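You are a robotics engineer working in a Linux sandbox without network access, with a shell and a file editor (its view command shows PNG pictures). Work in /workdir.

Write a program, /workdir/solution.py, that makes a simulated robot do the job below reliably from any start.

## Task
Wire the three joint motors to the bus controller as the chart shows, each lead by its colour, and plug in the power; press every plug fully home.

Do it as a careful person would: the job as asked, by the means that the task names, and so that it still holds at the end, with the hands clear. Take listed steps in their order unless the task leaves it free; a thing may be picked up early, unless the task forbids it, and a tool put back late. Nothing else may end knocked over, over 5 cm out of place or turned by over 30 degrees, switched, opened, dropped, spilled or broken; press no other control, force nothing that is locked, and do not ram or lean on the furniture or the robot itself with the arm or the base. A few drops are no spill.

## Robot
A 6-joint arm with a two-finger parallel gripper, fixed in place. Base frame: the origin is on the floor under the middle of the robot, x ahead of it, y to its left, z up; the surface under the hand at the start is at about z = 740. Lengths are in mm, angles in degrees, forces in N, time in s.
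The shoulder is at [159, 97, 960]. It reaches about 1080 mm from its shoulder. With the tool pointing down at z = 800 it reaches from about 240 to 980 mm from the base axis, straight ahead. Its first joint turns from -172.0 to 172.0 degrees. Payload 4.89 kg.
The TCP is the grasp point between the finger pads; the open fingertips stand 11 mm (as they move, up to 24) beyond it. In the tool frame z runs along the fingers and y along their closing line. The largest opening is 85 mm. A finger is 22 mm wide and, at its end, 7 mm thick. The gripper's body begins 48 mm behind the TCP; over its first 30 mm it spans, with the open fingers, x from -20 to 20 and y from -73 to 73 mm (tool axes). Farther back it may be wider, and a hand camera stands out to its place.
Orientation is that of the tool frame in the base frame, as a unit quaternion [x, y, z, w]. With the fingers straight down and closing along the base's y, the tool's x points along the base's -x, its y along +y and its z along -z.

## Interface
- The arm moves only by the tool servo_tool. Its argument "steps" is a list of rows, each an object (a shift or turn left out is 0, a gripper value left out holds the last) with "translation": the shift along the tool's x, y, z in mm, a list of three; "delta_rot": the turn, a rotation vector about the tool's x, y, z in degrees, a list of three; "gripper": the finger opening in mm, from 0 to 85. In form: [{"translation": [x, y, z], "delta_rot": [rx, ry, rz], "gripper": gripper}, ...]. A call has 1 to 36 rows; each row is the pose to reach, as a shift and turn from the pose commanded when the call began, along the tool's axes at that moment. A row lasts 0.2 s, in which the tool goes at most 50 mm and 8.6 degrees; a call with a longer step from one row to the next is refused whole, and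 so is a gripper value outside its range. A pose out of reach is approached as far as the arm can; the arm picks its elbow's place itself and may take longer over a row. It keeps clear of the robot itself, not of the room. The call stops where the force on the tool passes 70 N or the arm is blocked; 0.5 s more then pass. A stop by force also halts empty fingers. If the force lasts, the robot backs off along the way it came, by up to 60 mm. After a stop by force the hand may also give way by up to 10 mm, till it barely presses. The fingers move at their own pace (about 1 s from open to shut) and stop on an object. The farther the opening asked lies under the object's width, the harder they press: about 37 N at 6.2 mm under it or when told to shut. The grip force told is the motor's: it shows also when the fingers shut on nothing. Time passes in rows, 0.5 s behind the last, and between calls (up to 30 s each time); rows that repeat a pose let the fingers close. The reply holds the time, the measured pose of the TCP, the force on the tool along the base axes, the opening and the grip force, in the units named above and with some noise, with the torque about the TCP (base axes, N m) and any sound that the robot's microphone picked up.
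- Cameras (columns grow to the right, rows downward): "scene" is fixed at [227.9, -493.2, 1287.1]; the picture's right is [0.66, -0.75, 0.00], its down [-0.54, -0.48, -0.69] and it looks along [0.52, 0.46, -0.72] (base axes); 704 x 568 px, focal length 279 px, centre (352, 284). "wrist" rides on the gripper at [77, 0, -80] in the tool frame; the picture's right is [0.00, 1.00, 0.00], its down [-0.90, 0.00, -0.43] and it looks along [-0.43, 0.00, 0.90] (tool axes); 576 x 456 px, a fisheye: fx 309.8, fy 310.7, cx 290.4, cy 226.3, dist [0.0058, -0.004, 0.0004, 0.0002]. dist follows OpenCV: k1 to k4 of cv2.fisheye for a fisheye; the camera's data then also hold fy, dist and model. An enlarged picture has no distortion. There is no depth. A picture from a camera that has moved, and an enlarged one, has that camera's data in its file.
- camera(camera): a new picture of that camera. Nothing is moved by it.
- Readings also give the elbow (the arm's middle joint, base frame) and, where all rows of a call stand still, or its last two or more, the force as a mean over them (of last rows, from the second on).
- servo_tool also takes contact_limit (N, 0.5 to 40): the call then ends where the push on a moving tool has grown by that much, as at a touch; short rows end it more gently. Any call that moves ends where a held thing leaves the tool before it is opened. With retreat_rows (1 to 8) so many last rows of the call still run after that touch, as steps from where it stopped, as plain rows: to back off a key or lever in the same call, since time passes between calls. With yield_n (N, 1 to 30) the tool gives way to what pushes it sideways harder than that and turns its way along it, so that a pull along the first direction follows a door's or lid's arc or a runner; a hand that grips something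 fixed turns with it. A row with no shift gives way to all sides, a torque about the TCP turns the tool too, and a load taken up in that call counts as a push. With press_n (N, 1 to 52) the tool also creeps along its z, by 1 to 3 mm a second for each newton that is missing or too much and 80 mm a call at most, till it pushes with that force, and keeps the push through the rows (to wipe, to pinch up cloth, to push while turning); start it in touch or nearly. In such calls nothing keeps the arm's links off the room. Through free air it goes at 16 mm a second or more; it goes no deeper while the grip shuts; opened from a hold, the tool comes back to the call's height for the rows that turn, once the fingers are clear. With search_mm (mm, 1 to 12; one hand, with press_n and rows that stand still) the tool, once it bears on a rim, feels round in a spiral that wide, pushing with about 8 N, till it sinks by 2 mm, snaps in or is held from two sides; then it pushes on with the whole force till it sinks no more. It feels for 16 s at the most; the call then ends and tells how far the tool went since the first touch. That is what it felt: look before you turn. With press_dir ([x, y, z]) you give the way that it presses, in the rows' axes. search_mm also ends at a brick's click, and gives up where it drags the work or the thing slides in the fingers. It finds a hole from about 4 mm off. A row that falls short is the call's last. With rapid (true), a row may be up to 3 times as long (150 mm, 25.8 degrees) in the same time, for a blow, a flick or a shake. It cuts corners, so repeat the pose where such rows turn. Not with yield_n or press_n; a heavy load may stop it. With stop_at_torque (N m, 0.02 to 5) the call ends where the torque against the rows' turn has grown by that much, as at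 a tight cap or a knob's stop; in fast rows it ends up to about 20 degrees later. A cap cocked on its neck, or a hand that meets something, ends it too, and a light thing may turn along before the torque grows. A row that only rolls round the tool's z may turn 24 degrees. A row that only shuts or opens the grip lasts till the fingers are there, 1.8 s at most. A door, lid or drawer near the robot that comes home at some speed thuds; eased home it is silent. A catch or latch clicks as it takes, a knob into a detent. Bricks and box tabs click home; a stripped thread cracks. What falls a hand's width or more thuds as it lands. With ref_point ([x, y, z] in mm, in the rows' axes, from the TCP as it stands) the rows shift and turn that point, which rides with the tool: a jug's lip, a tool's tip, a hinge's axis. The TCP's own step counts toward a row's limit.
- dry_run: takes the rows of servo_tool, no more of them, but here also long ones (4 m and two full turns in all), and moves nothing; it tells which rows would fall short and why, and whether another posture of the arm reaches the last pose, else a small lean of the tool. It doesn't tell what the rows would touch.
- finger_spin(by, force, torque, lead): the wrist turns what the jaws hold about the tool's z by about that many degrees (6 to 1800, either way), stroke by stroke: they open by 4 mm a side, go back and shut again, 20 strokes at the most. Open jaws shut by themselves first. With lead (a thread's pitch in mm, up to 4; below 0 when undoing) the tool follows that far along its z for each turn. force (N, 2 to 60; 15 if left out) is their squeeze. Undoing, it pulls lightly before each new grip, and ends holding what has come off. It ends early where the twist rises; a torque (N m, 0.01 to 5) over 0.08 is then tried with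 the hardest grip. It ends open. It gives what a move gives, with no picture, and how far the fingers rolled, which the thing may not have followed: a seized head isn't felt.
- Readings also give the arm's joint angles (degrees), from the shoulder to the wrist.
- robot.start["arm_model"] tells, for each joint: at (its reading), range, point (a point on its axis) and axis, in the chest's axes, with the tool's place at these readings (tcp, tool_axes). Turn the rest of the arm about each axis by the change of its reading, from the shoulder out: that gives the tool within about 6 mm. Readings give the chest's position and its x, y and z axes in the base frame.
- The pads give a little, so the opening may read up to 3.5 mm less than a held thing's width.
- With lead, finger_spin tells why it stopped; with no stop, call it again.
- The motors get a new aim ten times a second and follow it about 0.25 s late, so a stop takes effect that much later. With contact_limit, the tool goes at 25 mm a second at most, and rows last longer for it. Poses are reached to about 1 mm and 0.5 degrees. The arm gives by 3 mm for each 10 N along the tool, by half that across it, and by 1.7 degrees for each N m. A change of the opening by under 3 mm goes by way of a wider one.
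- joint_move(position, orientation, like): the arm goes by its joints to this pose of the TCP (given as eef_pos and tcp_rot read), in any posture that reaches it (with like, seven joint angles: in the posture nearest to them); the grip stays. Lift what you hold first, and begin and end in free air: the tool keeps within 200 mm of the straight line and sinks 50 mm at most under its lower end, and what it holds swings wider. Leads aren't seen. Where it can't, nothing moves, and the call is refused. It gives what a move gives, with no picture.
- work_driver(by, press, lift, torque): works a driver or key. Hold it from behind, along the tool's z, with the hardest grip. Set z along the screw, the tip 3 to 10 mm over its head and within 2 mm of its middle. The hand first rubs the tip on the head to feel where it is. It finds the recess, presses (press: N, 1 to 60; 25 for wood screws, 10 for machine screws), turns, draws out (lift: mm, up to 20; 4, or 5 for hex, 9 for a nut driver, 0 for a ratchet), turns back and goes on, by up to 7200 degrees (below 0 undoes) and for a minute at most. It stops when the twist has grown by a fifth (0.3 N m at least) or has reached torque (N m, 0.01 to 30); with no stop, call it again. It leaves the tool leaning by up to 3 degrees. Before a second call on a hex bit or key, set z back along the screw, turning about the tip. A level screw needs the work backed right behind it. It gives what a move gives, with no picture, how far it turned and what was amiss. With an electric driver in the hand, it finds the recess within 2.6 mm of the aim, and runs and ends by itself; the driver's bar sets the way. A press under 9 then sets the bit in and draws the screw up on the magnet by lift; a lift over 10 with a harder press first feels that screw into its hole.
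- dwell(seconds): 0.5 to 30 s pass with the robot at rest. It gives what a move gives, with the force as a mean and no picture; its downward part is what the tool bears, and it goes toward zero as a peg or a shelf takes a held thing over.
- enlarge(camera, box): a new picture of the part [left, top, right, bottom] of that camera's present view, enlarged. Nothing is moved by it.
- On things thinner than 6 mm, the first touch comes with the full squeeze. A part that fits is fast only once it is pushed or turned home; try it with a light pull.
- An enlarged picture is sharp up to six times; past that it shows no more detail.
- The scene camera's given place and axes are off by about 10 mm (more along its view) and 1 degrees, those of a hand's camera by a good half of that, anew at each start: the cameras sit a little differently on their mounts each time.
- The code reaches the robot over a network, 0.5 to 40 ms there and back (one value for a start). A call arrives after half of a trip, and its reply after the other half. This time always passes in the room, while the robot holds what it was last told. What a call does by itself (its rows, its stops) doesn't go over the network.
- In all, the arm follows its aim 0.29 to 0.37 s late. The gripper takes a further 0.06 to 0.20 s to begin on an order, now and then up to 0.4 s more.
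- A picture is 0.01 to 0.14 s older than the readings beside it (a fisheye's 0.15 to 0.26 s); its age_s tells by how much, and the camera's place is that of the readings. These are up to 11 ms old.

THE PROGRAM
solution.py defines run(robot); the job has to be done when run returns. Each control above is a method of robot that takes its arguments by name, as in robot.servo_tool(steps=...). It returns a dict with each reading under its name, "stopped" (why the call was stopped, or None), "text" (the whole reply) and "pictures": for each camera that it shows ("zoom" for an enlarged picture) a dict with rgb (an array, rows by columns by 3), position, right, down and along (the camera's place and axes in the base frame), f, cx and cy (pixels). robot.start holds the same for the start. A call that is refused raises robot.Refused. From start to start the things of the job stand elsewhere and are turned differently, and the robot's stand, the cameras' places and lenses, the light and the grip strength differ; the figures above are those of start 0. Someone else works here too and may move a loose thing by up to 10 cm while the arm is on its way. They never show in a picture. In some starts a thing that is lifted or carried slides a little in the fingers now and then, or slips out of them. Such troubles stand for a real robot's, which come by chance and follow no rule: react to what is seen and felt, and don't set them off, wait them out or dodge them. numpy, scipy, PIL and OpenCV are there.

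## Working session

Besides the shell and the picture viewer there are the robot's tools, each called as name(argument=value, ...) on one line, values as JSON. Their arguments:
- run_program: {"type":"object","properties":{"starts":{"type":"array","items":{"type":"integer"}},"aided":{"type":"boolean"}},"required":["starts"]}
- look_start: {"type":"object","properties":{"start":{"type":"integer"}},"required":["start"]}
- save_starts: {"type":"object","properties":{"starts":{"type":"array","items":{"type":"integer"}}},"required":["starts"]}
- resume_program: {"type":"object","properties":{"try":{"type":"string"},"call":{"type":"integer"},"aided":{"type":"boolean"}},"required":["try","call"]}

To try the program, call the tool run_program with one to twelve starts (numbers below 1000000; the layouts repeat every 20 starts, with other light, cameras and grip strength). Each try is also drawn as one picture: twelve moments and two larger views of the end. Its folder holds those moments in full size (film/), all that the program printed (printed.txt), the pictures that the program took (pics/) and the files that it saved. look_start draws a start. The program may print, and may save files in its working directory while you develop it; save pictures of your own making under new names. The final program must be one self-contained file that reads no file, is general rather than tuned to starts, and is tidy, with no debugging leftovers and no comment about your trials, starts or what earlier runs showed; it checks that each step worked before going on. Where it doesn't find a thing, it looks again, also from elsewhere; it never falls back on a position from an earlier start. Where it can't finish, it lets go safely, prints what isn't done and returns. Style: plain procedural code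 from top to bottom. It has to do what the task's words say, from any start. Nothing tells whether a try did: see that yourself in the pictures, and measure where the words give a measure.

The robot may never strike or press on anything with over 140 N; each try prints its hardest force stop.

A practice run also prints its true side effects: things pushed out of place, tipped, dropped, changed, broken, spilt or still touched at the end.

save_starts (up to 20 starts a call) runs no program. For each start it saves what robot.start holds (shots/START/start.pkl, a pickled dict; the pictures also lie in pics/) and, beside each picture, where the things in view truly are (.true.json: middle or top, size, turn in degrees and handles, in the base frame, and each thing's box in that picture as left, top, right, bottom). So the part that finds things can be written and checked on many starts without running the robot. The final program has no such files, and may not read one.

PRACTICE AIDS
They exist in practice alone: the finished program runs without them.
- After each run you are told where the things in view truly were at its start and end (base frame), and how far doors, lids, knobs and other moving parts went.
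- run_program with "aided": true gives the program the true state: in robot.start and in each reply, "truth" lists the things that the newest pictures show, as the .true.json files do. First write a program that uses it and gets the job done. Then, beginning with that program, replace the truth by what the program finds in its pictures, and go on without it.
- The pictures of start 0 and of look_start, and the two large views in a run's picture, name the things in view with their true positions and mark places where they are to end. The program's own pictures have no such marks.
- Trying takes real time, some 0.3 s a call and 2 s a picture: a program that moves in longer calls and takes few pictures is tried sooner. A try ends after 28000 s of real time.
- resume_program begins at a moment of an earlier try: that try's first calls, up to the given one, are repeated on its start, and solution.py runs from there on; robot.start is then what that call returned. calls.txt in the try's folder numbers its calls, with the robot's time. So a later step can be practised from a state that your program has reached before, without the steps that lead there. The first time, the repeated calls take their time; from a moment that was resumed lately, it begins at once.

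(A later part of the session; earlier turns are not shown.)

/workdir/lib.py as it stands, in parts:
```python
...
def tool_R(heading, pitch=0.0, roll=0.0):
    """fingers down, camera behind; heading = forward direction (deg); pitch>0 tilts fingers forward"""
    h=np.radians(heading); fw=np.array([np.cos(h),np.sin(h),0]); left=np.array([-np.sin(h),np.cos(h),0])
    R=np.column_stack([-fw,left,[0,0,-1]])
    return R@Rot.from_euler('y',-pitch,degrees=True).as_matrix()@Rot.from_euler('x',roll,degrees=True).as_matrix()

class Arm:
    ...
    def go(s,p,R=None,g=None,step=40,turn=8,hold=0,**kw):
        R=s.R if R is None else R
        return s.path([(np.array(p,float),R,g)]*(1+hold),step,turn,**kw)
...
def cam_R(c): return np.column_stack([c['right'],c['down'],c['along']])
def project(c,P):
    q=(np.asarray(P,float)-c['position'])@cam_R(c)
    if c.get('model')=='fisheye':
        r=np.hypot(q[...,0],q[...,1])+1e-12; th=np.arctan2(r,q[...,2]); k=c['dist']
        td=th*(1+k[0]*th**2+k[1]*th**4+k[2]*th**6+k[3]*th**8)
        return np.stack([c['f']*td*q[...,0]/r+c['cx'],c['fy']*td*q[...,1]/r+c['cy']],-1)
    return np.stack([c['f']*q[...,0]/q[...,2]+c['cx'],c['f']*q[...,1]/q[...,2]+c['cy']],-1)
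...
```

View /workdir/tmp/a.png

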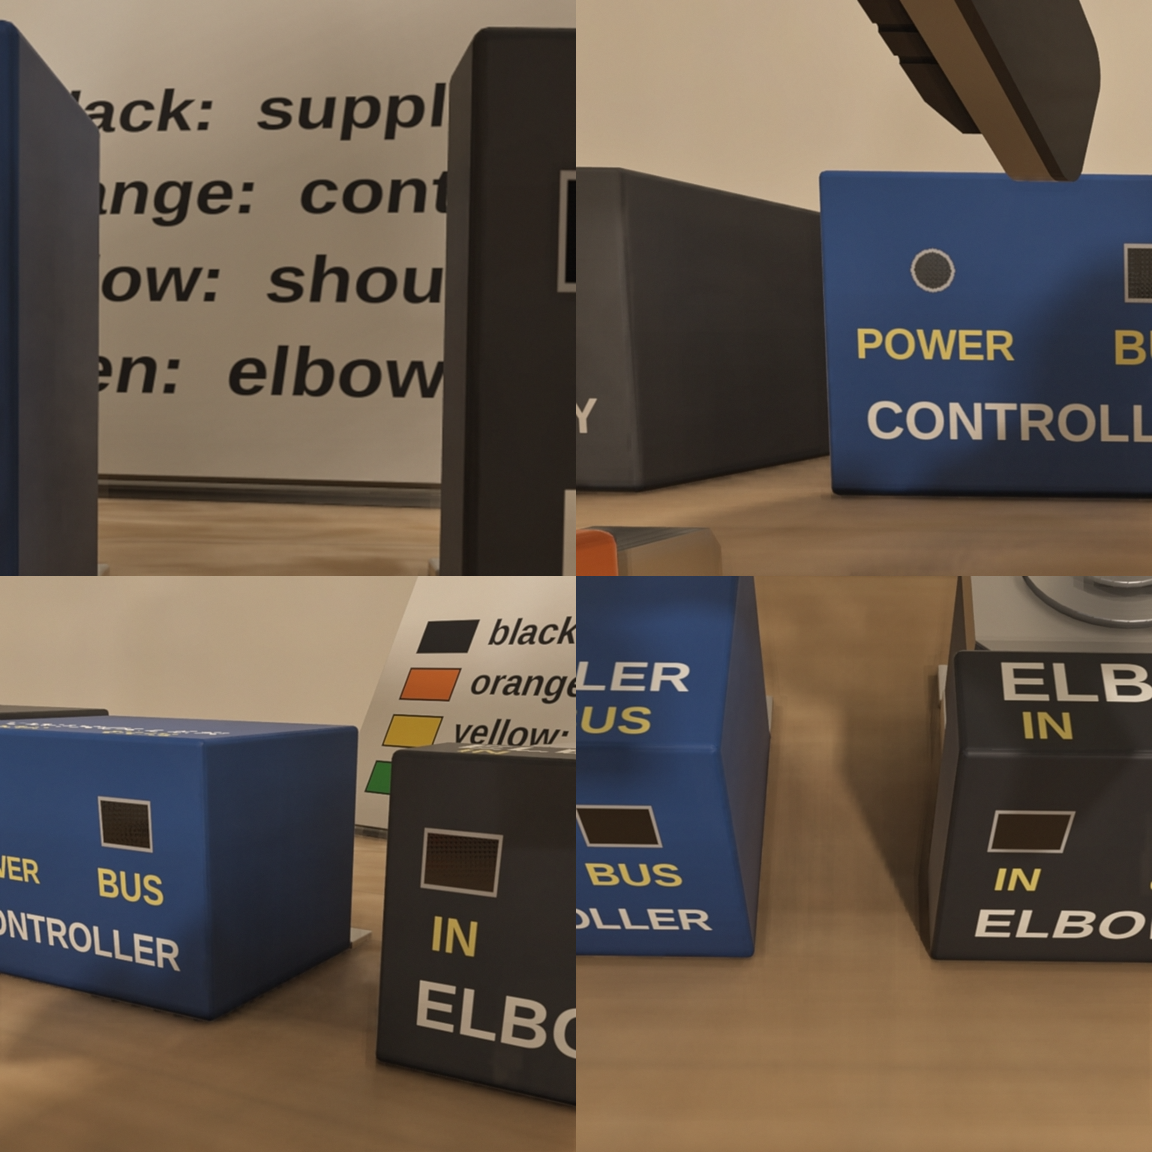

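View /workdir/tmp/b.png

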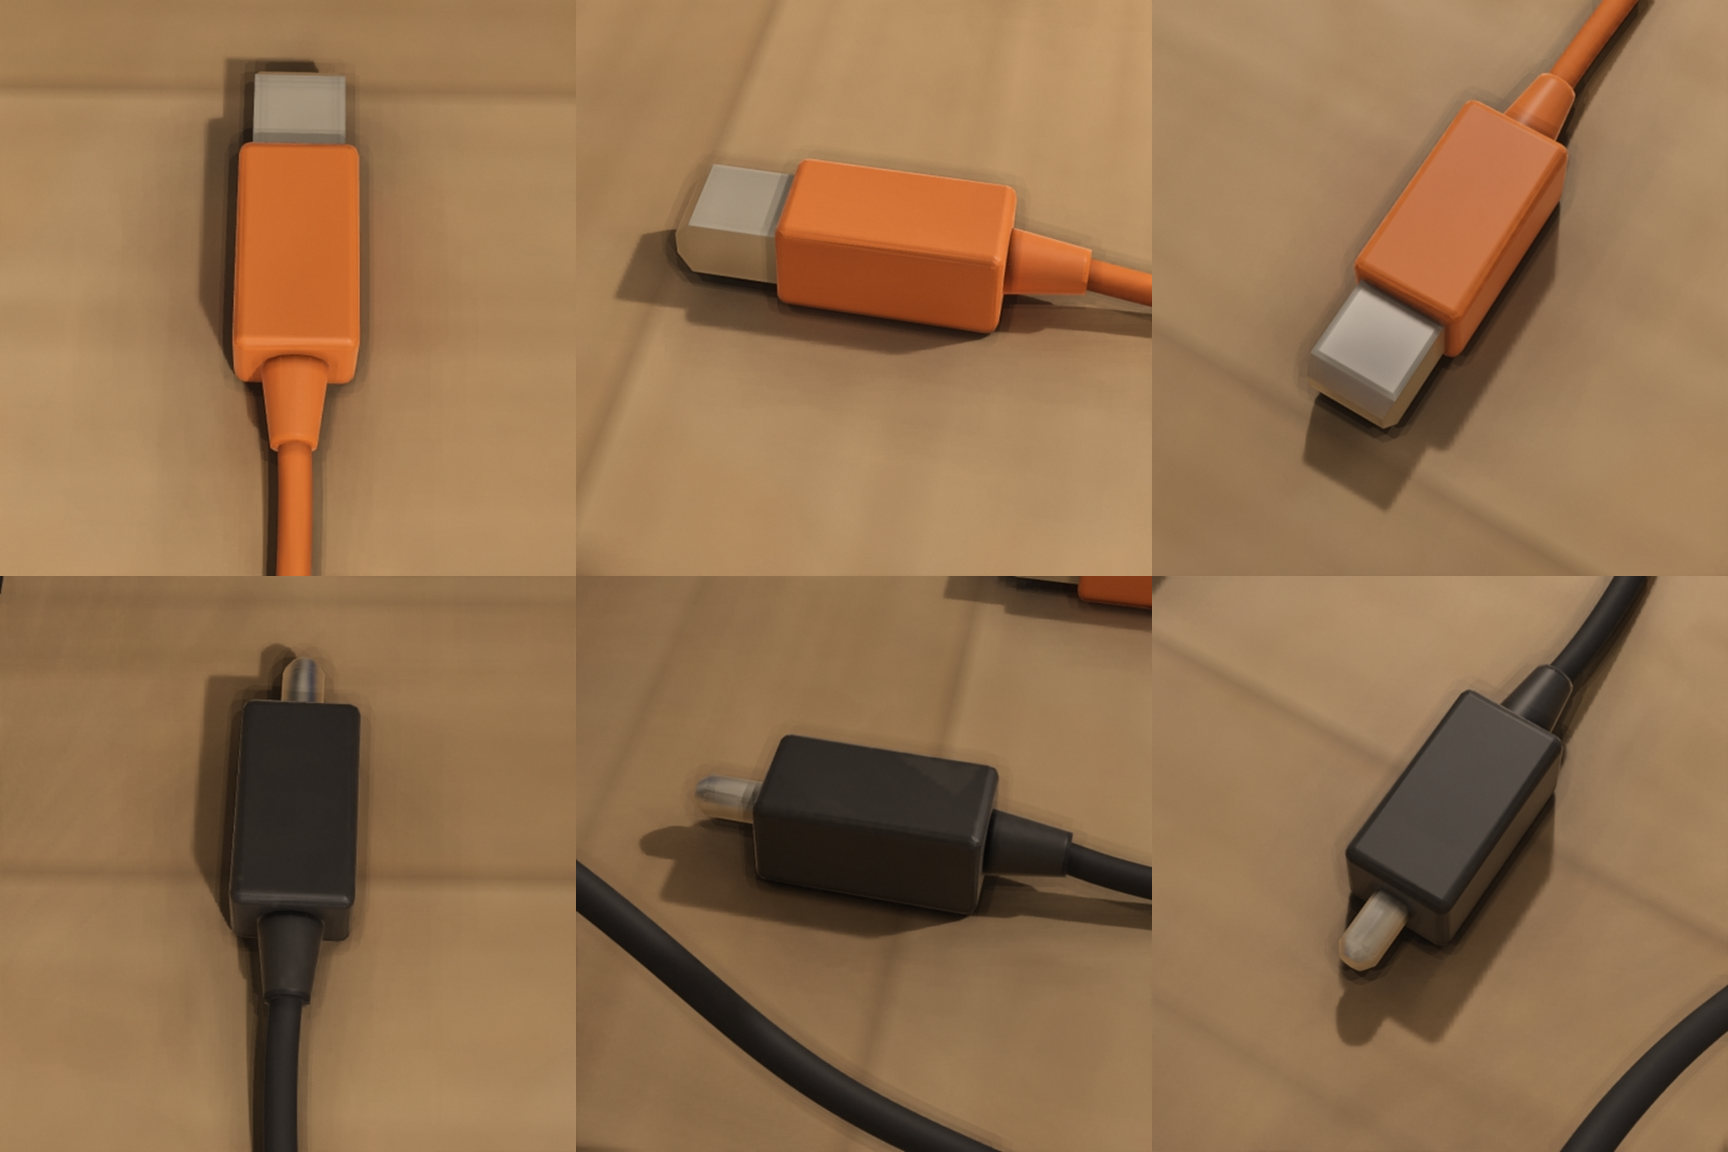

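```bash
cd /workdir; cat > cal0.py <<'E'
from lib import *
import glob
o=pickle.load(open('runs/004_start0/out.pkl','rb'))
hd=-45; h=np.radians(hd); fw=np.array([np.cos(h),np.sin(h),0]); lf=np.array([-np.sin(h),np.cos(h),0])
S=np.array([704,-220,0.])
def warp(c,O,ex,ey,nx,ny,s):
    X,Y=np.meshgrid(np.arange(nx)/s,np.arange(ny)/s)
    uv=project(c,O+X[...,None]*ex+Y[...,None]*ey).astype(np.float32)
    return cv2.remap(c['rgb'],uv[...,0],uv[...,1],cv2.INTER_CUBIC)
if __name__=='__main__':
    ims=[]
    for k in range(10):
        c=o[f'f{k}']['pictures']['wrist']
        r=o[f'z{k}']['pose']; R=Rot.from_quat(r['tcp_rot']).as_matrix()
        print(np.round(R.T@(c['position']-r['eef_pos']),2), np.round(np.degrees(Rot.from_matrix(R.T@cam_R(c)).as_rotvec()),2), np.round(o[f'z{k}']['pictures']['zoom']['position']-c['position'],2))
        ims.append(warp(c,S+[0,0,805],-lf,np.array([0,0,-1.]),1300,100,3)[:,:,::-1] if 0 else warp(c,S+[0,0,797],-lf,np.array([0,0,-1.]),1300,100,3)[:,:,::-1])
    cv2.imwrite('tmp/a.png',np.vstack(ims))
E
python3 cal0.py
```

```text
[ 7.749e+01 -3.000e-02 -8.022e+01] [-20.09 -19.95  88.5 ] [0. 0. 0.]
[ 77.39   0.49 -80.43] [-19.97 -20.08  88.47] [0. 0. 0.]
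[ 7.749e+01  5.000e-02 -8.010e+01] [-19.96 -19.9   88.43] [0. 0. 0.]
[ 7.778e+01 -4.000e-02 -8.000e+01] [-20.06 -19.98  88.37] [0. 0. 0.]
[ 7.709e+01 -5.000e-02 -8.090e+01] [-20.03 -19.94  88.51] [ 0.   0.  -0.1]
[ 7.756e+01  4.000e-02 -8.054e+01] [-20.02 -19.96  88.47] [0. 0. 0.]
[ 7.741e+01 -3.000e-02 -8.039e+01] [-20.01 -19.95  88.45] [0. 0. 0.]
[ 77.24   0.25 -80.37] [-20.01 -19.98  88.46] [-0.1  0.  -0.1]
[ 77.31   0.96 -80.01] [-20.09 -19.97  88.41] [0. 0. 0.]
[ 77.39  -0.33 -79.83] [-19.93 -19.96  88.46] [0. 0. 0.]
```

View /workdir/tmp/a.png

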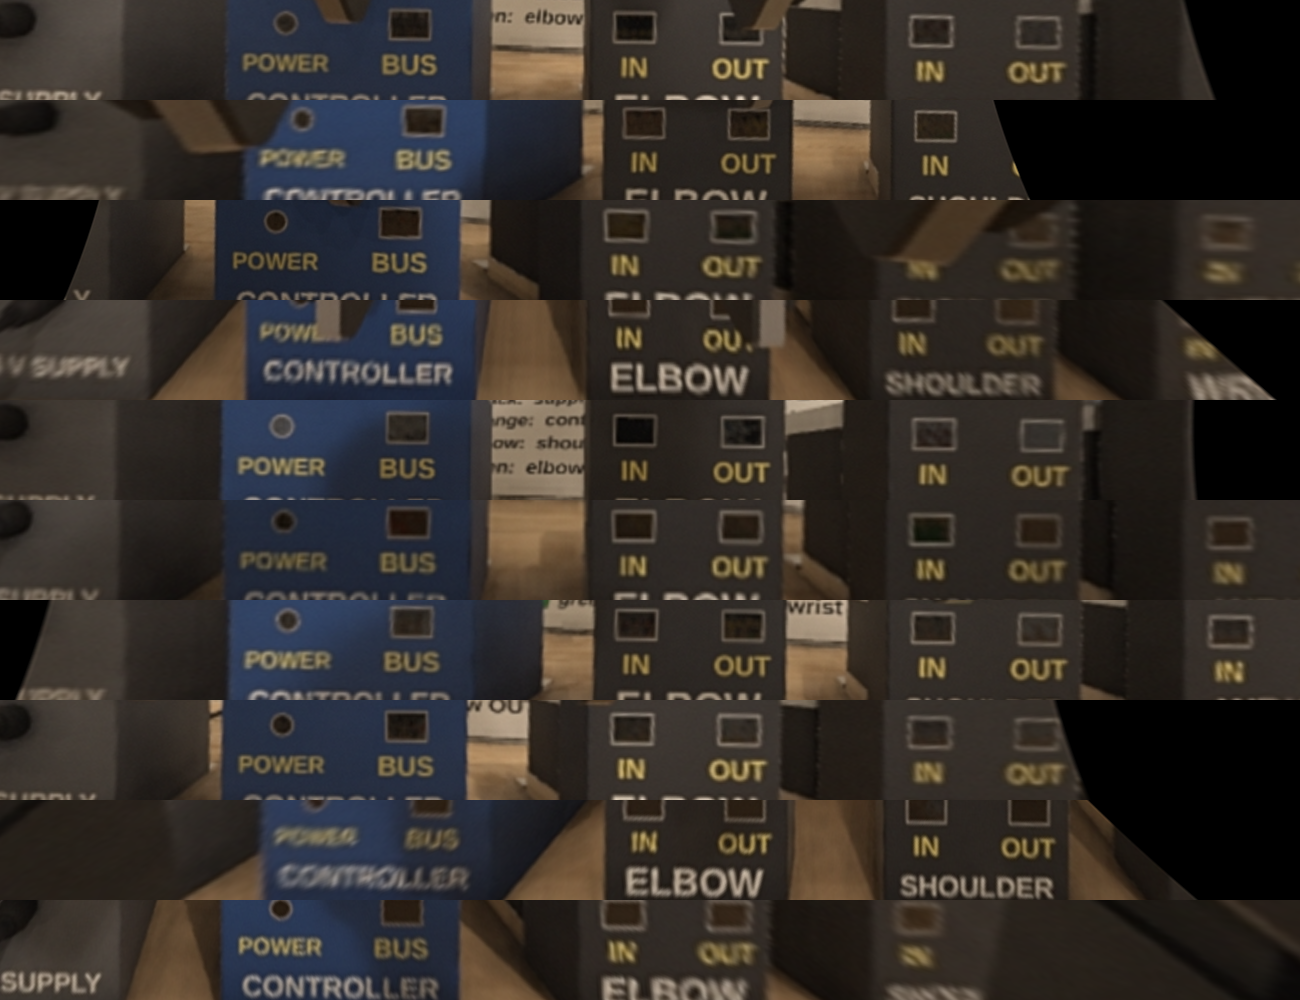

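```bash
cd /workdir; cat > cal1.py <<'E'
from cal0 import *
from scipy.optimize import least_squares
UP=np.array([0,0,1.])
def rim_template(round_,s,w=13.6,h=9.6,d=7.0):
    X,Y=np.meshgrid(np.arange(-int(10*s),int(10*s)+1)/s,np.arange(-int(7.5*s),int(7.5*s)+1)/s)
    D=np.hypot(X,Y)-d/2 if round_ else np.maximum(abs(X)-w/2,abs(Y)-h/2)
    return np.exp(-(D/0.6)**2).astype(np.float32)
def ridge(g,s):
    g=g.astype(np.float32)
    k=cv2.getStructuringElement(cv2.MORPH_ELLIPSE,(int(2.4*s)|1,)*2)
    return np.sqrt(np.maximum(0,cv2.morphologyEx(cv2.GaussianBlur(g,(0,0),0.15*s),cv2.MORPH_TOPHAT,k))+4)
def match(c,P,lf,round_,rad,s=5,**kw):
    T=rim_template(round_,s,**kw); n=int(rad*s); ny,nx=T.shape[0]+2*n,T.shape[1]+2*n
    O=P+lf*(nx-1)/2/s+UP*(ny-1)/2/s
    g=warp(c,O,-lf,-UP,nx,ny,s)[...,0]
    m=cv2.matchTemplate(ridge(g,s),T,cv2.TM_CCOEFF_NORMED)
    y,x=np.unravel_index(m.argmax(),m.shape)
    if not(0<x<2*n and 0<y<2*n): return None,0
    dx=0.5*(m[y,x-1]-m[y,x+1])/(m[y,x-1]-2*m[y,x]+m[y,x+1]); dy=0.5*(m[y-1,x]-m[y+1,x])/(m[y-1,x]-2*m[y,x]+m[y+1,x])
    return P-lf*(x+dx-n)/s-UP*(y+dy-n)/s, m.max()
def fix(c,x):
    R=cam_R(c); R2=R@Rot.from_rotvec(np.radians(x[3:6])).as_matrix()
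    return dict(c,position=c['position']+R@x[:3],right=R2[:,0],down=R2[:,1],along=R2[:,2])
if __name__=='__main__':
    cams=[o[f'f{k}']['pictures']['wrist'] for k in range(10)]+[o[f'z{k}']['pictures']['zoom'] for k in range(10)]
    P=np.array([S-l/3*lf+[0,0,788] for l in (285,410,634,742,932,1038,1230)])
    x=np.zeros(6)
    for it in range(4):
        obs=[]
        for i,c in enumerate(cams):
            cc=fix(c,x)
            for j in range(len(P)):
                Q,sc=match(cc,P[j],lf,j==0,8 if it==0 else 3)
                if sc>0.6: obs.append((i,j,project(cc,Q),sc))
        def res(v):
            cs=[fix(c,v[:6]) for c in cams]; Q=v[6:].reshape(-1,3)
            return np.concatenate([(project(cs[i],Q[j])-uv)/cs[i]['f']*np.linalg.norm(Q[j]-cs[i]['position']) for i,j,uv,_ in obs])
        r=least_squares(res,np.r_[x,P.ravel()],loss='soft_l1',f_scale=0.2)
        x=r.x[:6]; P=r.x[6:].reshape(-1,3)
        print(len(obs),x.round(2),np.sqrt(np.mean(r.fun**2)),np.median(abs(r.fun)))
    print(np.column_stack([(S-P)@lf,(P-S)@fw,P[:,2]]).round(2))
    for i in range(20): print(i,[(j,round(float(sc),2),*r.fun[2*k:2*k+2].round(2).tolist()) for k,(ii,j,_,sc) in enumerate(obs) if ii==i])
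    print(np.sqrt(np.diag(np.linalg.inv(r.jac.T@r.jac)))[:9]*0.1)
    pickle.dump((x,P),open('tmp/cal0.pkl','wb'))
    for w in (13,13.3,13.6,13.9,14.2):
        print(w,[round(float(np.mean([match(fix(cams[i],x),P[j],lf,False,2,s=10,w=w,h=h)[1] for i,j,_,_ in obs if j>0 and i>=10])),3) for h in (9,9.3,9.6,9.9,10.2)])
    print([round(float(np.mean([match(fix(cams[i],x),P[j],lf,True,2,s=10,d=d)[1] for i,j,_,_ in obs if j==0])),3) for d in (6.4,6.7,7,7.3,7.6)])
E
python3 cal1.py
```

```text
75 [ 2.71 -5.55  5.56 -0.02 -0.14 -0.7 ] 0.17345479370671535 0.1194912762444259
84 [ 2.65 -5.19  5.48  0.02 -0.11 -0.62] 0.2070922766842605 0.14007577605886146
84 [ 2.66 -5.19  5.48  0.02 -0.11 -0.62] 0.20742200665161142 0.1410626777940987
84 [ 2.66 -5.19  5.48  0.02 -0.11 -0.62] 0.2074247596306667 0.14105853354689618
[[ 90.89   5.49 781.75]
 [132.74   5.68 781.78]
 [208.75   5.62 781.67]
 [244.95   5.79 781.51]
 [308.99   5.43 781.46]
 [345.05   5.43 781.33]
 [408.48   4.82 781.41]]
0 [(0, 0.95, 0.25, 0.19), (1, 0.94, 0.32, 0.36), (2, 0.92, 0.27, 0.39), (3, 0.72, 0.03, 0.34), (4, 0.91, -0.1, 0.3), (5, 0.9, -0.1, 0.17)]
1 [(0, 0.92, 0.36, -0.15), (1, 0.89, 0.35, 0.01), (2, 0.94, 0.4, -0.09), (3, 0.9, 0.22, -0.18), (4, 0.95, 0.27, -0.28)]
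2 [(0, 0.97, -0.11, 0.02), (1, 0.94, 0.04, 0.15), (2, 0.9, 0.08, 0.22), (3, 0.86, 0.1, 0.16), (5, 0.61, 0.06, 0.11), (6, 0.69, -0.02, 0.1)]
3 [(0, 0.73, -0.39, 0.17), (1, 0.91, -0.07, 0.19), (2, 0.91, 0.08, 0.1), (4, 0.89, 0.12, -0.1), (5, 0.84, 0.12, -0.04)]
4 [(0, 0.95, 0.11, -0.1), (1, 0.94, 0.18, 0.03), (2, 0.92, 0.2, -0.03), (3, 0.92, 0.24, -0.09), (4, 0.91, 0.05, -0.06), (5, 0.87, 0.08, -0.1)]
5 [(0, 0.91, 0.18, 0.08), (1, 0.91, 0.3, 0.16), (2, 0.91, 0.23, 0.28), (3, 0.89, 0.16, 0.04), (4, 0.88, 0.06, 0.15), (5, 0.89, 0.09, -0.13), (6, 0.84, 0.07, -0.0)]
6 [(0, 0.93, 0.2, 0.06), (1, 0.92, 0.19, 0.24), (2, 0.94, 0.19, 0.16), (3, 0.92, 0.0, -0.03), (4, 0.92, -0.07, -0.08), (5, 0.92, -0.12, -0.07), (6, 0.88, -0.04, -0.09)]
7 [(0, 0.94, 0.0, 0.19), (1, 0.92, 0.09, 0.33), (2, 0.91, 0.14, 0.32), (3, 0.91, 0.08, 0.2), (4, 0.87, -0.08, 0.11), (5, 0.84, -0.04, 0.15)]
8 [(0, 0.84, -0.16, 0.05), (1, 0.87, -0.29, 0.1), (2, 0.92, -0.24, 0.07), (3, 0.93, -0.38, 0.03), (4, 0.94, -0.13, -0.08), (5, 0.94, -0.01, -0.08)]
9 [(0, 0.94, -0.03, -0.05), (1, 0.93, 0.2, 0.07), (2, 0.87, 0.18, 0.11), (3, 0.84, 0.3, 0.13), (4, 0.75, 0.06, 0.04)]
10 [(1, 0.86, 0.16, 0.06), (2, 0.91, -0.08, 0.05)]
11 [(1, 0.96, 0.02, -0.4), (2, 0.95, 0.11, -0.41)]
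12 [(1, 0.86, -0.16, -0.14), (2, 0.95, -0.28, -0.15), (3, 0.94, -0.28, -0.24)]
13 [(1, 0.94, -0.38, -0.12), (2, 0.96, -0.26, -0.16)]
14 [(1, 0.77, -0.01, -0.25), (2, 0.91, -0.01, -0.24)]
15 [(1, 0.96, -0.09, -0.14), (2, 0.96, -0.14, -0.16), (3, 0.6, -0.37, -0.22)]
16 [(1, 0.95, -0.07, -0.14), (2, 0.93, -0.13, -0.18)]
17 [(1, 0.94, -0.15, 0.15), (2, 0.91, -0.14, 0.14), (3, 0.94, -0.15, 0.03)]
18 [(0, 0.97, -0.74, -0.6), (1, 0.97, -0.71, -0.32), (2, 0.96, -0.57, -0.24)]
19 [(1, 0.95, -0.14, -0.2), (2, 0.97, -0.19, -0.24), (3, 0.96, -0.16, -0.23)]
[0.12594798 0.11968036 0.08331994 0.02536512 0.02935326 0.02226321
 0.10298634 0.08145389 0.12190797]
13 [0.685, 0.786, 0.85, 0.867, 0.833]
13.3 [0.733, 0.835, 0.9, 0.916, 0.881]
13.6 [0.755, 0.857, 0.922, 0.938, 0.902]
13.9 [0.747, 0.848, 0.912, 0.927, 0.89]
14.2 [0.71, 0.81, 0.873, 0.887, 0.849]
[0.798, 0.877, 0.916, 0.913, 0.865]
```

```bash
cd /workdir; cat > cal2.py <<'E'
from cal1 import *
x,P=pickle.load(open('tmp/cal0.pkl','rb'))
cams=[o[f'f{k}']['pictures']['wrist'] for k in range(10)]+[o[f'z{k}']['pictures']['zoom'] for k in range(10)]
obs=[]
for i,c in enumerate(cams):
    cc=fix(c,x)
    for j in range(len(P)):
        Q,sc=match(cc,P[j],lf,j==0,2,s=8,w=13.6,h=9.8,d=7.1)
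        if sc>0.8: obs.append((i,j,project(cc,Q),sc))
for mode in range(3):
    def res(v):
        cs=[fix(c,v[:6]) for c in cams]; Q=v[10:].reshape(-1,3)
        off=[(v[6:8],v[8:10]),(np.array([-.5,-.5]),)*2,(v[6:8],np.array([-.5,-.5]))][mode]
        return np.concatenate([(project(cs[i],Q[j])+off[i>=10]-uv)/cs[i]['f']*np.linalg.norm(Q[j]-cs[i]['position']) for i,j,uv,_ in obs]+[v[6:10]*1e-3])
    r=least_squares(res,np.r_[x,0,0,0,0,P.ravel()],loss='soft_l1',f_scale=0.2)
    print(r.x[:10].round(2),np.sqrt(np.mean(r.fun**2)))
    Q=r.x[10:].reshape(-1,3)
    print(np.column_stack([(S-Q)@lf,(Q-S)@fw,Q[:,2]]).round(2).tolist())
for i in range(20): print(i,np.mean([r.fun[2*k:2*k+2] for k,(ii,j,_,sc) in enumerate(obs) if ii==i],0).round(2),end='; ')
print([ (c['cx'],c['cy'],c['f'],c['age_s']) for c in cams[9:13]])
E
python3 cal2.py
```

```text
[ 2.62 -5.46  5.35  0.29 -0.09 -0.6  -0.07 -1.75  1.47 -3.99] 0.14037731209028506
[[90.8, 5.56, 781.74], [132.83, 5.67, 781.59], [208.88, 5.57, 781.47], [244.91, 5.55, 781.42], [308.99, 5.51, 781.46], [345.0, 5.49, 781.41], [408.57, 5.05, 781.57]]
[ 2.6  -5.25  5.46  0.11 -0.17 -0.62  0.   -0.   -0.   -0.  ] 0.15432118201750092
[[90.88, 5.56, 781.7], [132.82, 5.71, 781.6], [208.85, 5.6, 781.52], [244.96, 5.62, 781.44], [308.99, 5.5, 781.42], [345.02, 5.48, 781.32], [407.93, 4.4, 781.56]]
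[ 2.56 -5.29  5.44  0.11 -0.19 -0.61 -0.69 -0.64  0.   -0.  ] 0.14621318834660008
[[90.86, 5.53, 781.73], [132.86, 5.7, 781.58], [208.89, 5.59, 781.5], [244.94, 5.55, 781.46], [308.96, 5.51, 781.44], [344.96, 5.49, 781.35], [408.08, 4.63, 781.55]]
0 [0.05 0.21]; 1 [ 0.25 -0.22]; 2 [-0.11  0.04]; 3 [-0.03 -0.  ]; 4 [ 0.07 -0.12]; 5 [0.06 0.02]; 6 [-0.02 -0.02]; 7 [-0.07  0.12]; 8 [-0.26 -0.03]; 9 [ 0.01 -0.01]; 10 [0.18 0.16]; 11 [ 0.24 -0.29]; 12 [-0.09 -0.  ]; 13 [-0.18  0.03]; 14 [ 0.12 -0.12]; 15 [0.07 0.02]; 16 [ 0.08 -0.03]; 17 [0.07 0.26]; 18 [-0.4  -0.11]; 19 [-0.01  0.01]; [(290.4, 226.3, 309.8, 0.186), (292.5, 74.9, 879.4, 0.166), (282.3, 74.6, 879.4, 0.167), (289.2, 74.7, 880.0, 0.182)]
```

```bash
cd /workdir; cat > explore3.py <<'E'
def run(robot):
    a=Arm(robot); out={}
    hd=-45; h=np.radians(hd); fw=np.array([np.cos(h),np.sin(h),0]); lf=np.array([-np.sin(h),np.cos(h),0])
    S=np.array([704,-220,0.]); UP=np.array([0,0,1.])
    def snap(n):
        r=robot.camera(camera='wrist'); out[n]=r; return r['pictures']['wrist']
    def zoom(n,box):
        out[n]=robot.enlarge(camera='wrist',box=box); out[n]['pose']=a.last
    def rep(n,r):
        e=np.array(r['eef_pos'])-a.p; er=np.degrees((Rot.from_quat(r['tcp_rot'])*Rot.from_matrix(a.R).inv()).as_rotvec())
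        F=np.array(r['wrist_force'])
        print(n,r['clock'],'err',np.round([e@fw,e@lf,e[2]],2),np.round([er@fw,er@lf,er[2]],2),'F',np.round([F@fw,F@lf,F[2]],1),r['torque'],r['finger_gap'],r['finger_force'],r['stopped'],[l for l in r['text'].split('\n') if 'sound' in l or 'click' in l])
    P=np.array([568,-228,746.5]); R=tool_R(-46)
    r=a.go(P+UP*90,R,g=32); rep('above',r)
    for k in range(4): rep('dwell',robot.dwell(seconds=0.5))
    r=a.go(P+UP*30,R,g=32); rep('low',r)
    for k in range(2): rep('dwell',robot.dwell(seconds=0.5))
    snap('pre')
    r=a.go(P+UP*19,R,g=32); rep('down',r)
    r=a.go(a.p,g=0); rep('shut',r); print(r['text'])
    snap('shut'); zoom('zshut',[215,230,365,380])
    r=a.go(a.p+UP*35,hold=2); rep('up',r)
    snap('up'); zoom('zup',[215,230,365,380])
    K=S-132.85*lf+5.6*fw+UP*781.6
    T=K+UP*19-fw*25.5
    r=a.go(T-fw*15,tool_R(-45),hold=2); rep('front',r)
    for k in range(2):
        e=T-fw*15-np.array(r['eef_pos']); r=a.go(a.p+e,hold=2); rep('corr',r); print(np.array(r['eef_pos'])-(T-fw*15))
    snap('front'); zoom('zfront',[215,230,365,380])
    r=a.go(a.p+fw*12,hold=2); rep('near',r)
    for k in range(20):
        r=a.go(a.p+fw*1,hold=2); rep(f'in {(np.array(r["eef_pos"])-T)@fw:.1f}',r)
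        if -np.array(r['wrist_force'])@fw>30 or abs(np.array(r['wrist_force'])@fw)>30: break
    print(r['text'])
    snap('in'); zoom('zin',[215,230,365,380])
    r=a.go(a.p,g=24); rep('open',r)
    r=a.go(a.p+UP*80,hold=1); snap('after')
    r=a.go(S-200*lf-60*fw+[0,0,950],tool_R(hd),g=85); snap('top')
    pickle.dump(out,open('out.pkl','wb'))
E
cat lib.py explore3.py > solution.py
```

```text
(no output)
```

run_program(starts=[0], aided=true)

```text
start 0: the program ran to its end; ended at 50 s after 49 calls; force stops 0; side effects: none; picture: runs/005_start0/film.png
truly, at the start (base frame, mm): orange lead middle [475.0, -196.0, 743.0]; orange plug middle [568.0, -228.0, 746.0], turned -136.0 degrees; orange plug middle [505.0, -290.0, 746.0], turned -136.0 degrees; yellow lead middle [361.0, -256.0, 744.0]; yellow plug middle [443.0, -309.0, 746.0], turned -149.0 degrees; yellow plug middle [368.0, -355.0, 747.0], turned -150.0 degrees; green lead middle [379.0, -317.0, 743.0]; green plug middle [438.0, -396.0, 746.0], turned -170.0 degrees; green plug middle [351.0, -412.0, 746.0], turned -170.0 degrees; power lead middle [627.0, -146.0, 749.0]; black plug middle [638.0, -203.0, 746.0], turned -137.0 degrees
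truly, at the end (base frame, mm): orange lead middle [516.0, -242.0, 756.0]; orange plug middle [606.0, -310.0, 782.0], turned -135.0 degrees; orange plug middle [499.0, -327.0, 746.0], turned -156.0 degrees; yellow lead middle [361.0, -256.0, 744.0]; yellow plug middle [443.0, -309.0, 746.0], turned -149.0 degrees; yellow plug middle [368.0, -355.0, 747.0], turned -150.0 degrees; green lead middle [379.0, -317.0, 743.0]; green plug middle [438.0, -396.0, 746.0], turned -170.0 degrees; green plug middle [351.0, -412.0, 746.0], turned -170.0 degrees; power lead middle [627.0, -146.0, 749.0]; black plug middle [638.0, -203.0, 746.0], turned -137.0 degrees; wiring chart middle [728.0, -631.0, 873.0], turned -148.0 degrees
0.47 -0.47 -0.1 ] [ 0.15 -0.06 -0.03] F [-0.8 -0.1  1.7] [-0.02, -0.02, 0.0] 14.7 36.7 None []
in 2.2 25.4 err [-0.83 -0.82 -0.  ] [ 0.11  0.04 -0.03] F [-1.5 -0.6  0.7] [0.01, 0.03, 0.01] 14.7 36.9 None []
in 2.8 26.7 err [-1.26 -0.68 -0.  ] [-0.04  0.11 -0.03] F [-3.  -3.   0.5] [0.0, 0.05, -0.08] 14.7 36.9 None []
in 3.8 28.0 err [-1.2  -0.89 -0.2 ] [ 0.06  0.15 -0.03] F [-4.1 -0.8  0.1] [0.04, 0.06, -0.04] 14.7 36.6 None []
in 5.3 29.4 err [-0.79 -0.61 -0.2 ] [-0.04  0.11 -0.03] F [-3.2 -2.6  0.5] [0.01, 0.06, -0.06] 14.7 36.4 None []
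in 5.5 30.7 err [-1.51 -0.75 -0.2 ] [ 0.11  0.04 -0.03] F [-4.  -0.3  1.7] [0.02, 0.03, -0.03] 14.7 37.0 None []
in 6.5 32.0 err [-1.59 -0.82 -0.2 ] [ 0.11  0.04 -0.03] F [-3.1 -0.7  1.2] [-0.01, 0.04, 0.0] 14.7 37.5 None []
in 6.9 33.3 err [-2.16 -0.82 -0.2 ] [ 0.17  0.19 -0.03] F [-4.9 -0.4  1. ] [0.02, -0.01, -0.05] 14.7 36.5 None []
in 7.1 34.7 err [-2.95 -0.75  0.2 ] [ 0.02  0.26 -0.03] F [-6.2 -2.1  1.9] [-0.01, 0.09, -0.1] 14.7 36.7 None []
in 7.7 36.0 err [-3.31 -0.68  0.2 ] [ 0.02  0.26 -0.03] F [-8.3 -2.5  2. ] [0.04, 0.11, -0.1] 14.7 36.9 None []
in 8.9 37.3 err [-3.11 -0.75 -0.1 ] [-0.03  0.36 -0.03] F [-10.5  -1.9   2. ] [0.07, 0.18, -0.02] 14.7 36.9 None []
in 10.6 38.6 err [-2.49 -0.68 -0.  ] [-0.03  0.36 -0.03] F [-8.8 -2.7  1. ] [0.03, 0.1, -0.07] 14.7 37.2 None []
in 11.2 39.9 err [-2.85 -0.75 -0.  ] [-0.03  0.36 -0.03] F [-8.6 -3.2  0.9] [0.03, 0.11, -0.09] 14.7 36.8 None []
in 12.8 41.2 err [-2.22 -0.82 -0.2 ] [-0.03  0.36 -0.03] F [-9.3 -3.2  2.1] [0.07, 0.13, -0.06] 14.7 36.7 None []
in 13.3 42.6 err [-2.73 -0.75 -0.2 ] [ 0.04  0.51 -0.03] F [-10.8  -2.6   3.2] [0.07, 0.11, -0.04] 14.7 36.7 None []
in 13.4 43.9 err [-3.66 -0.82 -0.2 ] [-0.01  0.62 -0.13] F [-13.4  -3.3   2.1] [0.05, 0.15, -0.02] 14.7 37.3 None []
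in 13.4 45.2 err [-4.66 -0.82 -0.1 ] [-0.05  0.72 -0.13] F [-15.8  -2.7   3.5] [0.13, 0.16, -0.05] 14.7 36.6 None []
clock: 45.2
eef_pos: [605.4, -309.4, 800.9]
tcp_rot: [0.384, 0.924, 0.002, -0.006]
wrist_force: [-13.1, 9.3, 3.5]
mean force: [-13.19, 9.18, 3.52]
torque: [0.13, 0.16, -0.05]
finger_gap: 14.7
finger_force: 36.6
joint angles: [-41.9, 33.2, 0.0, 100.6, 133.1, 90.0, 3.2]
elbow: [236.8, -152.7, 1317.2]
joints allow a turn about the tool's z of: [170.0, -170.0]
chest position: [-0.2, 0.3, 960.1]
chest axes: [[1.0, 0.0, 0.0004], [0.0, 1.0, -0.0002], [-0.0004, 0.0002, 1.0]]
open 47.5 err [-4.66 -0.82 -0.1 ] [-0.01  0.62 -0.03] F [ 0.3 -0.1 -0.2] [0.01, -0.01, -0.02] 24.1 0.2 None []
```

```bash
cd /workdir; python3 - <<'E'
import pickle,numpy as np,cv2,glob
o=pickle.load(open(sorted(glob.glob('runs/*/out.pkl'))[-1],'rb'))
def im(k):
    p=list(o[k]['pictures'].values())[0]['rgb'][::-1,::-1,::-1]
    return cv2.resize(p,(456,456)) if p.shape[0]!=456 else p
cv2.imwrite('tmp/a.png',np.vstack([np.hstack([im('up'),im('zup'),im('zfront')]),np.hstack([im('top'),im('zshut'),im('zin')])]))
E
```

```text
(no output)
```

View /workdir/tmp/a.png

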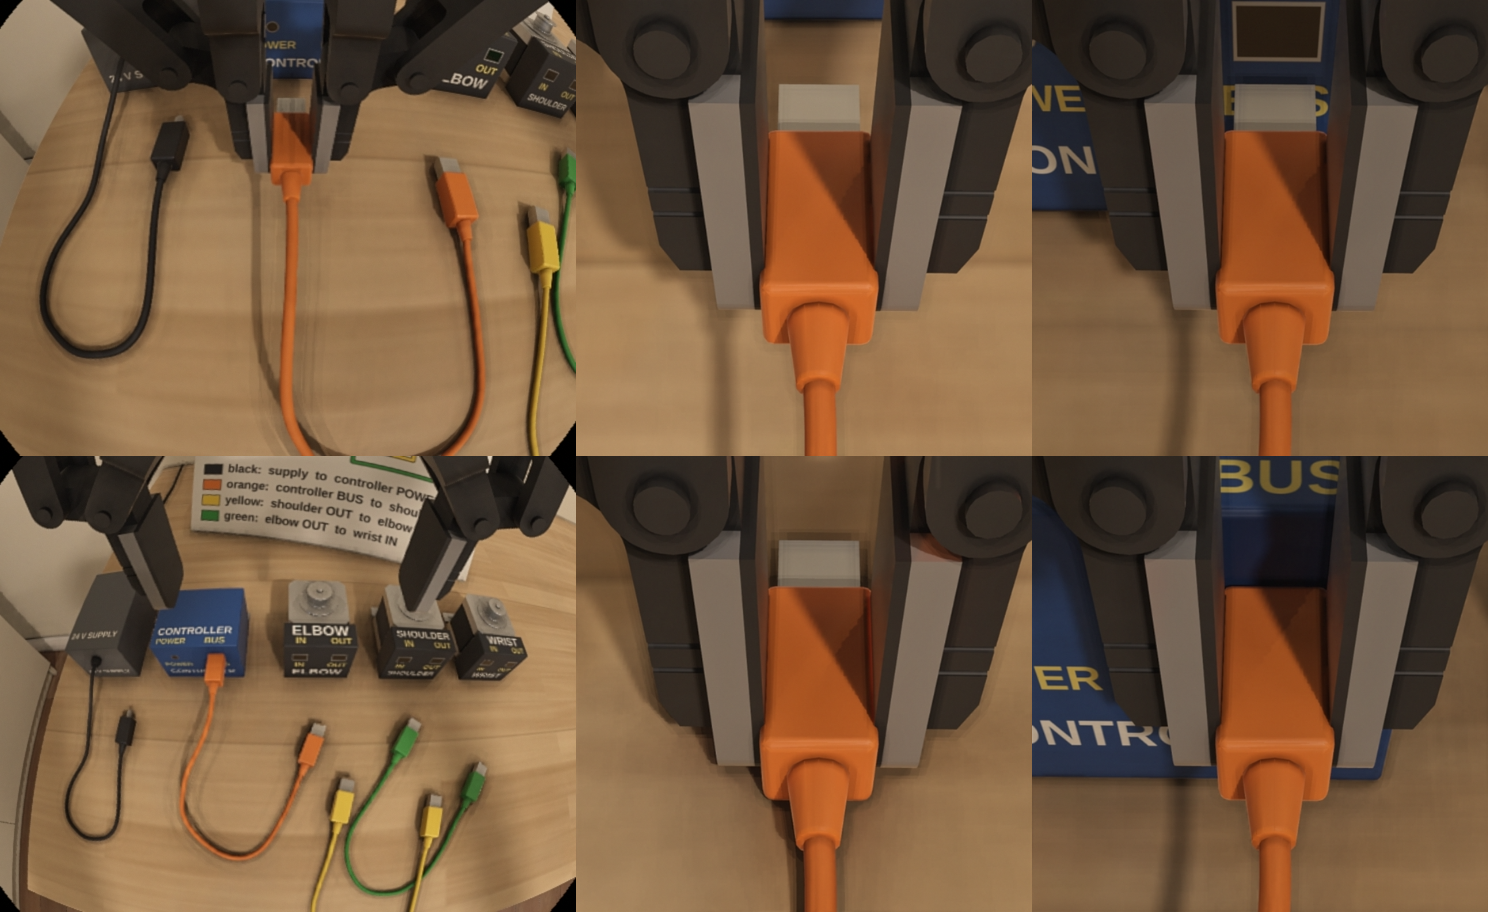

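```bash
cd /workdir; head -42 runs/005_start0/printed.txt | cut -c1-170
```

```text
above 2.0 err [-3.11 -0.57  1.4 ] [ 0.04 -0.11  0.1 ] F [ 0.6  1.1 -0.4] [0.02, 0.01, -0.01] 32.1 0.0 None []
dwell 3.0 err [-2.97 -0.71  1.5 ] [ 0.09 -0.21  0.1 ] F [-0.3 -0.6  0. ] [0.0, -0.01, 0.02] 32.1 0.1 None []
dwell 4.0 err [-2.97 -0.71  1.5 ] [ 0.09 -0.21  0.1 ] F [ 0.1  0.7 -0.6] [0.01, 0.0, -0.01] 32.1 0.1 None []
dwell 5.0 err [-2.97 -0.71  1.5 ] [ 0.09 -0.21  0.1 ] F [-1.   0.1 -0.4] [0.02, -0.01, 0.0] 32.1 0.0 None []
dwell 6.1 err [-2.97 -0.71  1.5 ] [ 0.09 -0.21  0.1 ] F [-0.3  0.3  0.5] [-0.01, 0.01, 0.0] 32.1 0.0 None []
low 7.2 err [-2.19 -0.35  0.7 ] [ 0.04 -0.11  0.1 ] F [-0.5 -1.3  0.8] [-0.01, -0.02, -0.03] 32.1 0.2 None []
dwell 8.2 err [-2.26 -0.42  0.8 ] [ 0.09 -0.21  0.1 ] F [0.  0.  0.2] [0.01, -0.02, 0.01] 32.1 0.0 None []
dwell 9.3 err [-2.26 -0.42  0.8 ] [ 0.09 -0.21  0.1 ] F [-0.4  0.3 -0.9] [-0.01, 0.01, 0.0] 32.1 0.0 None []
down 10.2 err [-1.27  0.    0.3 ] [ 0.09 -0.21  0.1 ] F [0.7 0.1 0.3] [0.01, 0.02, 0.01] 32.1 0.1 None []
shut 11.7 err [-1.2   0.07 -0.1 ] [ 0.09 -0.21  0.1 ] F [ 0.3 -0.  -0.2] [0.04, 0.0, 0.0] 14.7 37.2 None []
clock: 11.7
eef_pos: [567.2, -227.1, 765.4]
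tcp_rot: [0.39, 0.921, 0.0, 0.002]
wrist_force: [0.2, -0.2, -0.2]
mean force: [0.12, -0.02, -0.07]
torque: [0.04, 0.0, 0.0]
finger_gap: 14.7
finger_force: 37.2
joint angles: [-38.1, 30.1, 0.0, 114.8, 145.1, 89.9, 7.7]
elbow: [231.3, -126.0, 1328.8]
joints allow a turn about the tool's z of: [160.0, -180.0]
chest position: [0.1, 0.1, 960.1]
chest axes: [[1.0, 0.0, 0.0], [0.0, 1.0, 0.0], [0.0, 0.0, 1.0]]
up 13.1 err [-1.27  1.27 -0.5 ] [ 0.09 -0.21  0.1 ] F [ 1.1 -0.9 -0.4] [-0.03, 0.01, 0.03] 14.7 36.9 None []
front 14.7 err [-1.02  0.2  -0.2 ] [ 0.11  0.04 -0.03] F [-0.6  0.4  0.2] [-0.01, 0.0, 0.02] 14.7 36.8 None []
corr 16.1 err [-1.05 -0.74 -0.4 ] [ 0.11  0.04 -0.03] F [0.1 0.9 0.1] [-0.03, -0.01, -0.01] 14.7 37.0 None []
[-0.68283746 -0.63889078 -0.2       ]
corr 17.4 err [-0.16 -0.75 -0.6 ] [ 0.11  0.04 -0.03] F [ 1.3  1.3 -0.6] [0.0, -0.03, -0.01] 14.7 36.4 None []
[ 0.61716254 -0.63889078 -0.2       ]
near 18.8 err [-0.36 -0.26 -0.7 ] [ 0.11  0.04 -0.03] F [0.4 0.5 0. ] [0.01, 0.0, 0.01] 14.7 36.6 None []
in -1.1 20.1 err [-0.15 -0.05  0.5 ] [ 0.11  0.04 -0.03] F [-0.5  0.2 -0.5] [0.06, 0.02, 0.01] 14.7 36.4 None []
in -0.3 21.4 err [-0.38 -0.26 -0.7 ] [ 0.11  0.04 -0.03] F [ 0.2  1.3 -1. ] [0.01, 0.0, 0.01] 14.7 36.9 None []
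in 0.7 22.8 err [-0.39 -0.4  -0.6 ] [ 0.11  0.04 -0.03] F [ 0.6 -0.4 -1. ] [0.02, 0.03, -0.02] 14.7 36.5 None []
in 1.6 24.1 err [-0.47 -0.47 -0.1 ] [ 0.15 -0.06 -0.03] F [-0.8 -0.1  1.7] [-0.02, -0.02, 0.0] 14.7 36.7 None []
in 2.2 25.4 err [-0.83 -0.82 -0.  ] [ 0.11  0.04 -0.03] F [-1.5 -0.6  0.7] [0.01, 0.03, 0.01] 14.7 36.9 None []
in 2.8 26.7 err [-1.26 -0.68 -0.  ] [-0.04  0.11 -0.03] F [-3.  -3.   0.5] [0.0, 0.05, -0.08] 14.7 36.9 None []
in 3.8 28.0 err [-1.2  -0.89 -0.2 ] [ 0.06  0.15 -0.03] F [-4.1 -0.8  0.1] [0.04, 0.06, -0.04] 14.7 36.6 None []
in 5.3 29.4 err [-0.79 -0.61 -0.2 ] [-0.04  0.11 -0.03] F [-3.2 -2.6  0.5] [0.01, 0.06, -0.06] 14.7 36.4 None []
in 5.5 30.7 err [-1.51 -0.75 -0.2 ] [ 0.11  0.04 -0.03] F [-4.  -0.3  1.7] [0.02, 0.03, -0.03] 14.7 37.0 None []
in 6.5 32.0 err [-1.59 -0.82 -0.2 ] [ 0.11  0.04 -0.03] F [-3.1 -0.7  1.2] [-0.01, 0.04, 0.0] 14.7 37.5 None []
in 6.9 33.3 err [-2.16 -0.82 -0.2 ] [ 0.17  0.19 -0.03] F [-4.9 -0.4  1. ] [0.02, -0.01, -0.05] 14.7 36.5 None []
in 7.1 34.7 err [-2.95 -0.75  0.2 ] [ 0.02  0.26 -0.03] F [-6.2 -2.1  1.9] [-0.01, 0.09, -0.1] 14.7 36.7 None []
```

```bash
cd /workdir; cat > explore4.py <<'E'
def run(robot):
    a=Arm(robot); out={}
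    hd=-45; h=np.radians(hd); fw=np.array([np.cos(h),np.sin(h),0]); lf=np.array([-np.sin(h),np.cos(h),0])
    S=np.array([704,-220,0.]); UP=np.array([0,0,1.])
    def W(s,d,z): return S-s*lf-(d-5.6)*fw+UP*(740+z)
    def look(n):
        r=robot.enlarge(camera='scene',box=[230,220,530,520]); out[n]=r
        print(n,[(t['name'][0],round((S-t['centre'])@lf),round((S-t['centre'])@fw+5.6),round(t['centre'][2]-740),t['yaw']+135,t['tilt']) for t in r['truth'] if t['name'] in('green plug',)],a.last['wrist_force'])
    P=np.array([351,-412,746.5]); R=tool_R(-80)
    look('0')
    a.go(P+UP*90,R,g=32); a.go(P+UP*30); a.go(P+UP*19); a.go(a.p,g=0)
    a.go(a.p+UP*35,hold=2); look('1')
    a.go(W(500,130,61),tool_R(-45),step=20,hold=2); look('2')
    a.go(W(600,130,61),step=20,hold=2); look('3')
    a.go(W(540,130,61),step=20,hold=2); look('4')
    a.go(W(540,30,61),step=20,hold=2); look('5')
    a.go(W(540,130,61),step=20,hold=2); look('6')
    a.go(W(540,130,110),step=20,hold=2); look('7')
    a.go(W(540,130,170),step=20,hold=2); look('8')
    a.go(W(540,130,260),step=20,hold=4); look('9')
    a.go(W(540,130,340),step=20,hold=4); look('10')
    a.go(W(540,130,61),step=20,hold=2); look('11')
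    a.go(W(540,130,26),step=10); a.go(a.p,g=32); a.go(a.p+UP*120); look('12')
    pickle.dump(out,open('out.pkl','wb'))
E
cat lib.py explore4.py > solution.py
```

```text
(no output)
```

run_program(starts=[0], aided=true)

```text
start 0: the program ran to its end; ended at 35 s after 31 calls; force stops 0; side effects: none; picture: runs/006_start0/film.png
truly, at the start (base frame, mm): orange lead middle [475.0, -196.0, 743.0]; orange plug middle [568.0, -228.0, 746.0], turned -136.0 degrees; orange plug middle [505.0, -290.0, 746.0], turned -136.0 degrees; yellow lead middle [361.0, -256.0, 744.0]; yellow plug middle [443.0, -309.0, 746.0], turned -149.0 degrees; yellow plug middle [368.0, -355.0, 747.0], turned -150.0 degrees; green lead middle [379.0, -317.0, 743.0]; green plug middle [438.0, -396.0, 746.0], turned -170.0 degrees; green plug middle [351.0, -412.0, 746.0], turned -170.0 degrees; power lead middle [627.0, -146.0, 749.0]; black plug middle [638.0, -203.0, 746.0], turned -137.0 degrees
truly, at the end (base frame, mm): orange lead middle [475.0, -196.0, 743.0]; orange plug middle [568.0, -228.0, 746.0], turned -136.0 degrees; orange plug middle [505.0, -290.0, 746.0], turned -136.0 degrees; yellow lead middle [276.0, -353.0, 748.0]; yellow plug middle [400.0, -336.0, 746.0], turned -101.0 degrees; yellow plug middle [258.0, -476.0, 749.0], turned -168.0 degrees; green lead middle [154.0, -434.0, 743.0]; green plug middle [237.0, -429.0, 746.0], turned -125.0 degrees; green plug middle [229.0, -513.0, 747.0], turned -114.0 degrees; power lead middle [627.0, -146.0, 749.0]; black plug middle [638.0, -203.0, 746.0], turned -137.0 degrees
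0 [('g', 313, 69, 6, -35.0, 90), ('g', 385, 119, 6, -35.0, 90)] [0.3, 0.4, 0.1]
1 [('g', 313, 69, 6, -35.0, 90), ('g', 385, 120, 41, -35.0, 90)] [-1.3, -0.6, 0.6]
2 [('g', 330, 86, 6, 22.0, 90), ('g', 501, 130, 42, 0.0, 90)] [0.0, -0.1, 0.3]
3 [('g', 387, 122, 6, 44.0, 90), ('g', 600, 129, 43, 0.0, 90)] [0.7, -0.3, 0.0]
4 [('g', 395, 117, 6, 48.0, 90), ('g', 539, 130, 43, 0.0, 90)] [1.0, -0.2, -0.2]
5 [('g', 387, 114, 6, 43.0, 90), ('g', 540, 30, 41, 0.0, 90)] [-0.2, -0.2, -0.6]
6 [('g', 392, 110, 6, 39.0, 90), ('g', 540, 129, 43, 0.0, 90)] [-0.4, 0.9, 0.0]
7 [('g', 387, 114, 10, 36.0, 90), ('g', 541, 129, 91, 0.0, 90)] [0.3, -0.2, -0.3]
8 [('g', 385, 125, 7, 36.0, 90), ('g', 540, 130, 151, 0.0, 90)] [-0.2, -0.3, -0.5]
9 [('g', 435, 165, 17, 144.0, 60), ('g', 540, 131, 242, 0.0, 90)] [-0.2, -0.2, -0.4]
10 [('g', 513, 198, 49, 152.0, 9), ('g', 540, 129, 322, 0.0, 90)] [0.2, 0.0, -0.1]
11 [('g', 492, 194, 6, -1.0, 90), ('g', 539, 130, 43, 0.0, 90)] [1.4, 0.4, 0.1]
12 [('g', 478, 188, 6, 10.0, 90), ('g', 543, 134, 7, 21.0, 86)] [0.1, 0.2, 0.0]
```

```bash
cd /workdir; python3 - <<'E'
import pickle,numpy as np,cv2,glob
o=pickle.load(open(sorted(glob.glob('runs/*/out.pkl'))[-1],'rb'))
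def im(k):
    p=list(o[str(k)]['pictures'].values())[0]['rgb'][:,:,::-1]
    return cv2.resize(p,(380,380),interpolation=cv2.INTER_AREA)
cv2.imwrite('tmp/a.png',np.vstack([np.hstack([im(1+4*j+i) for i in range(4)]) for j in range(3)]))
E
```

```text
(no output)
```

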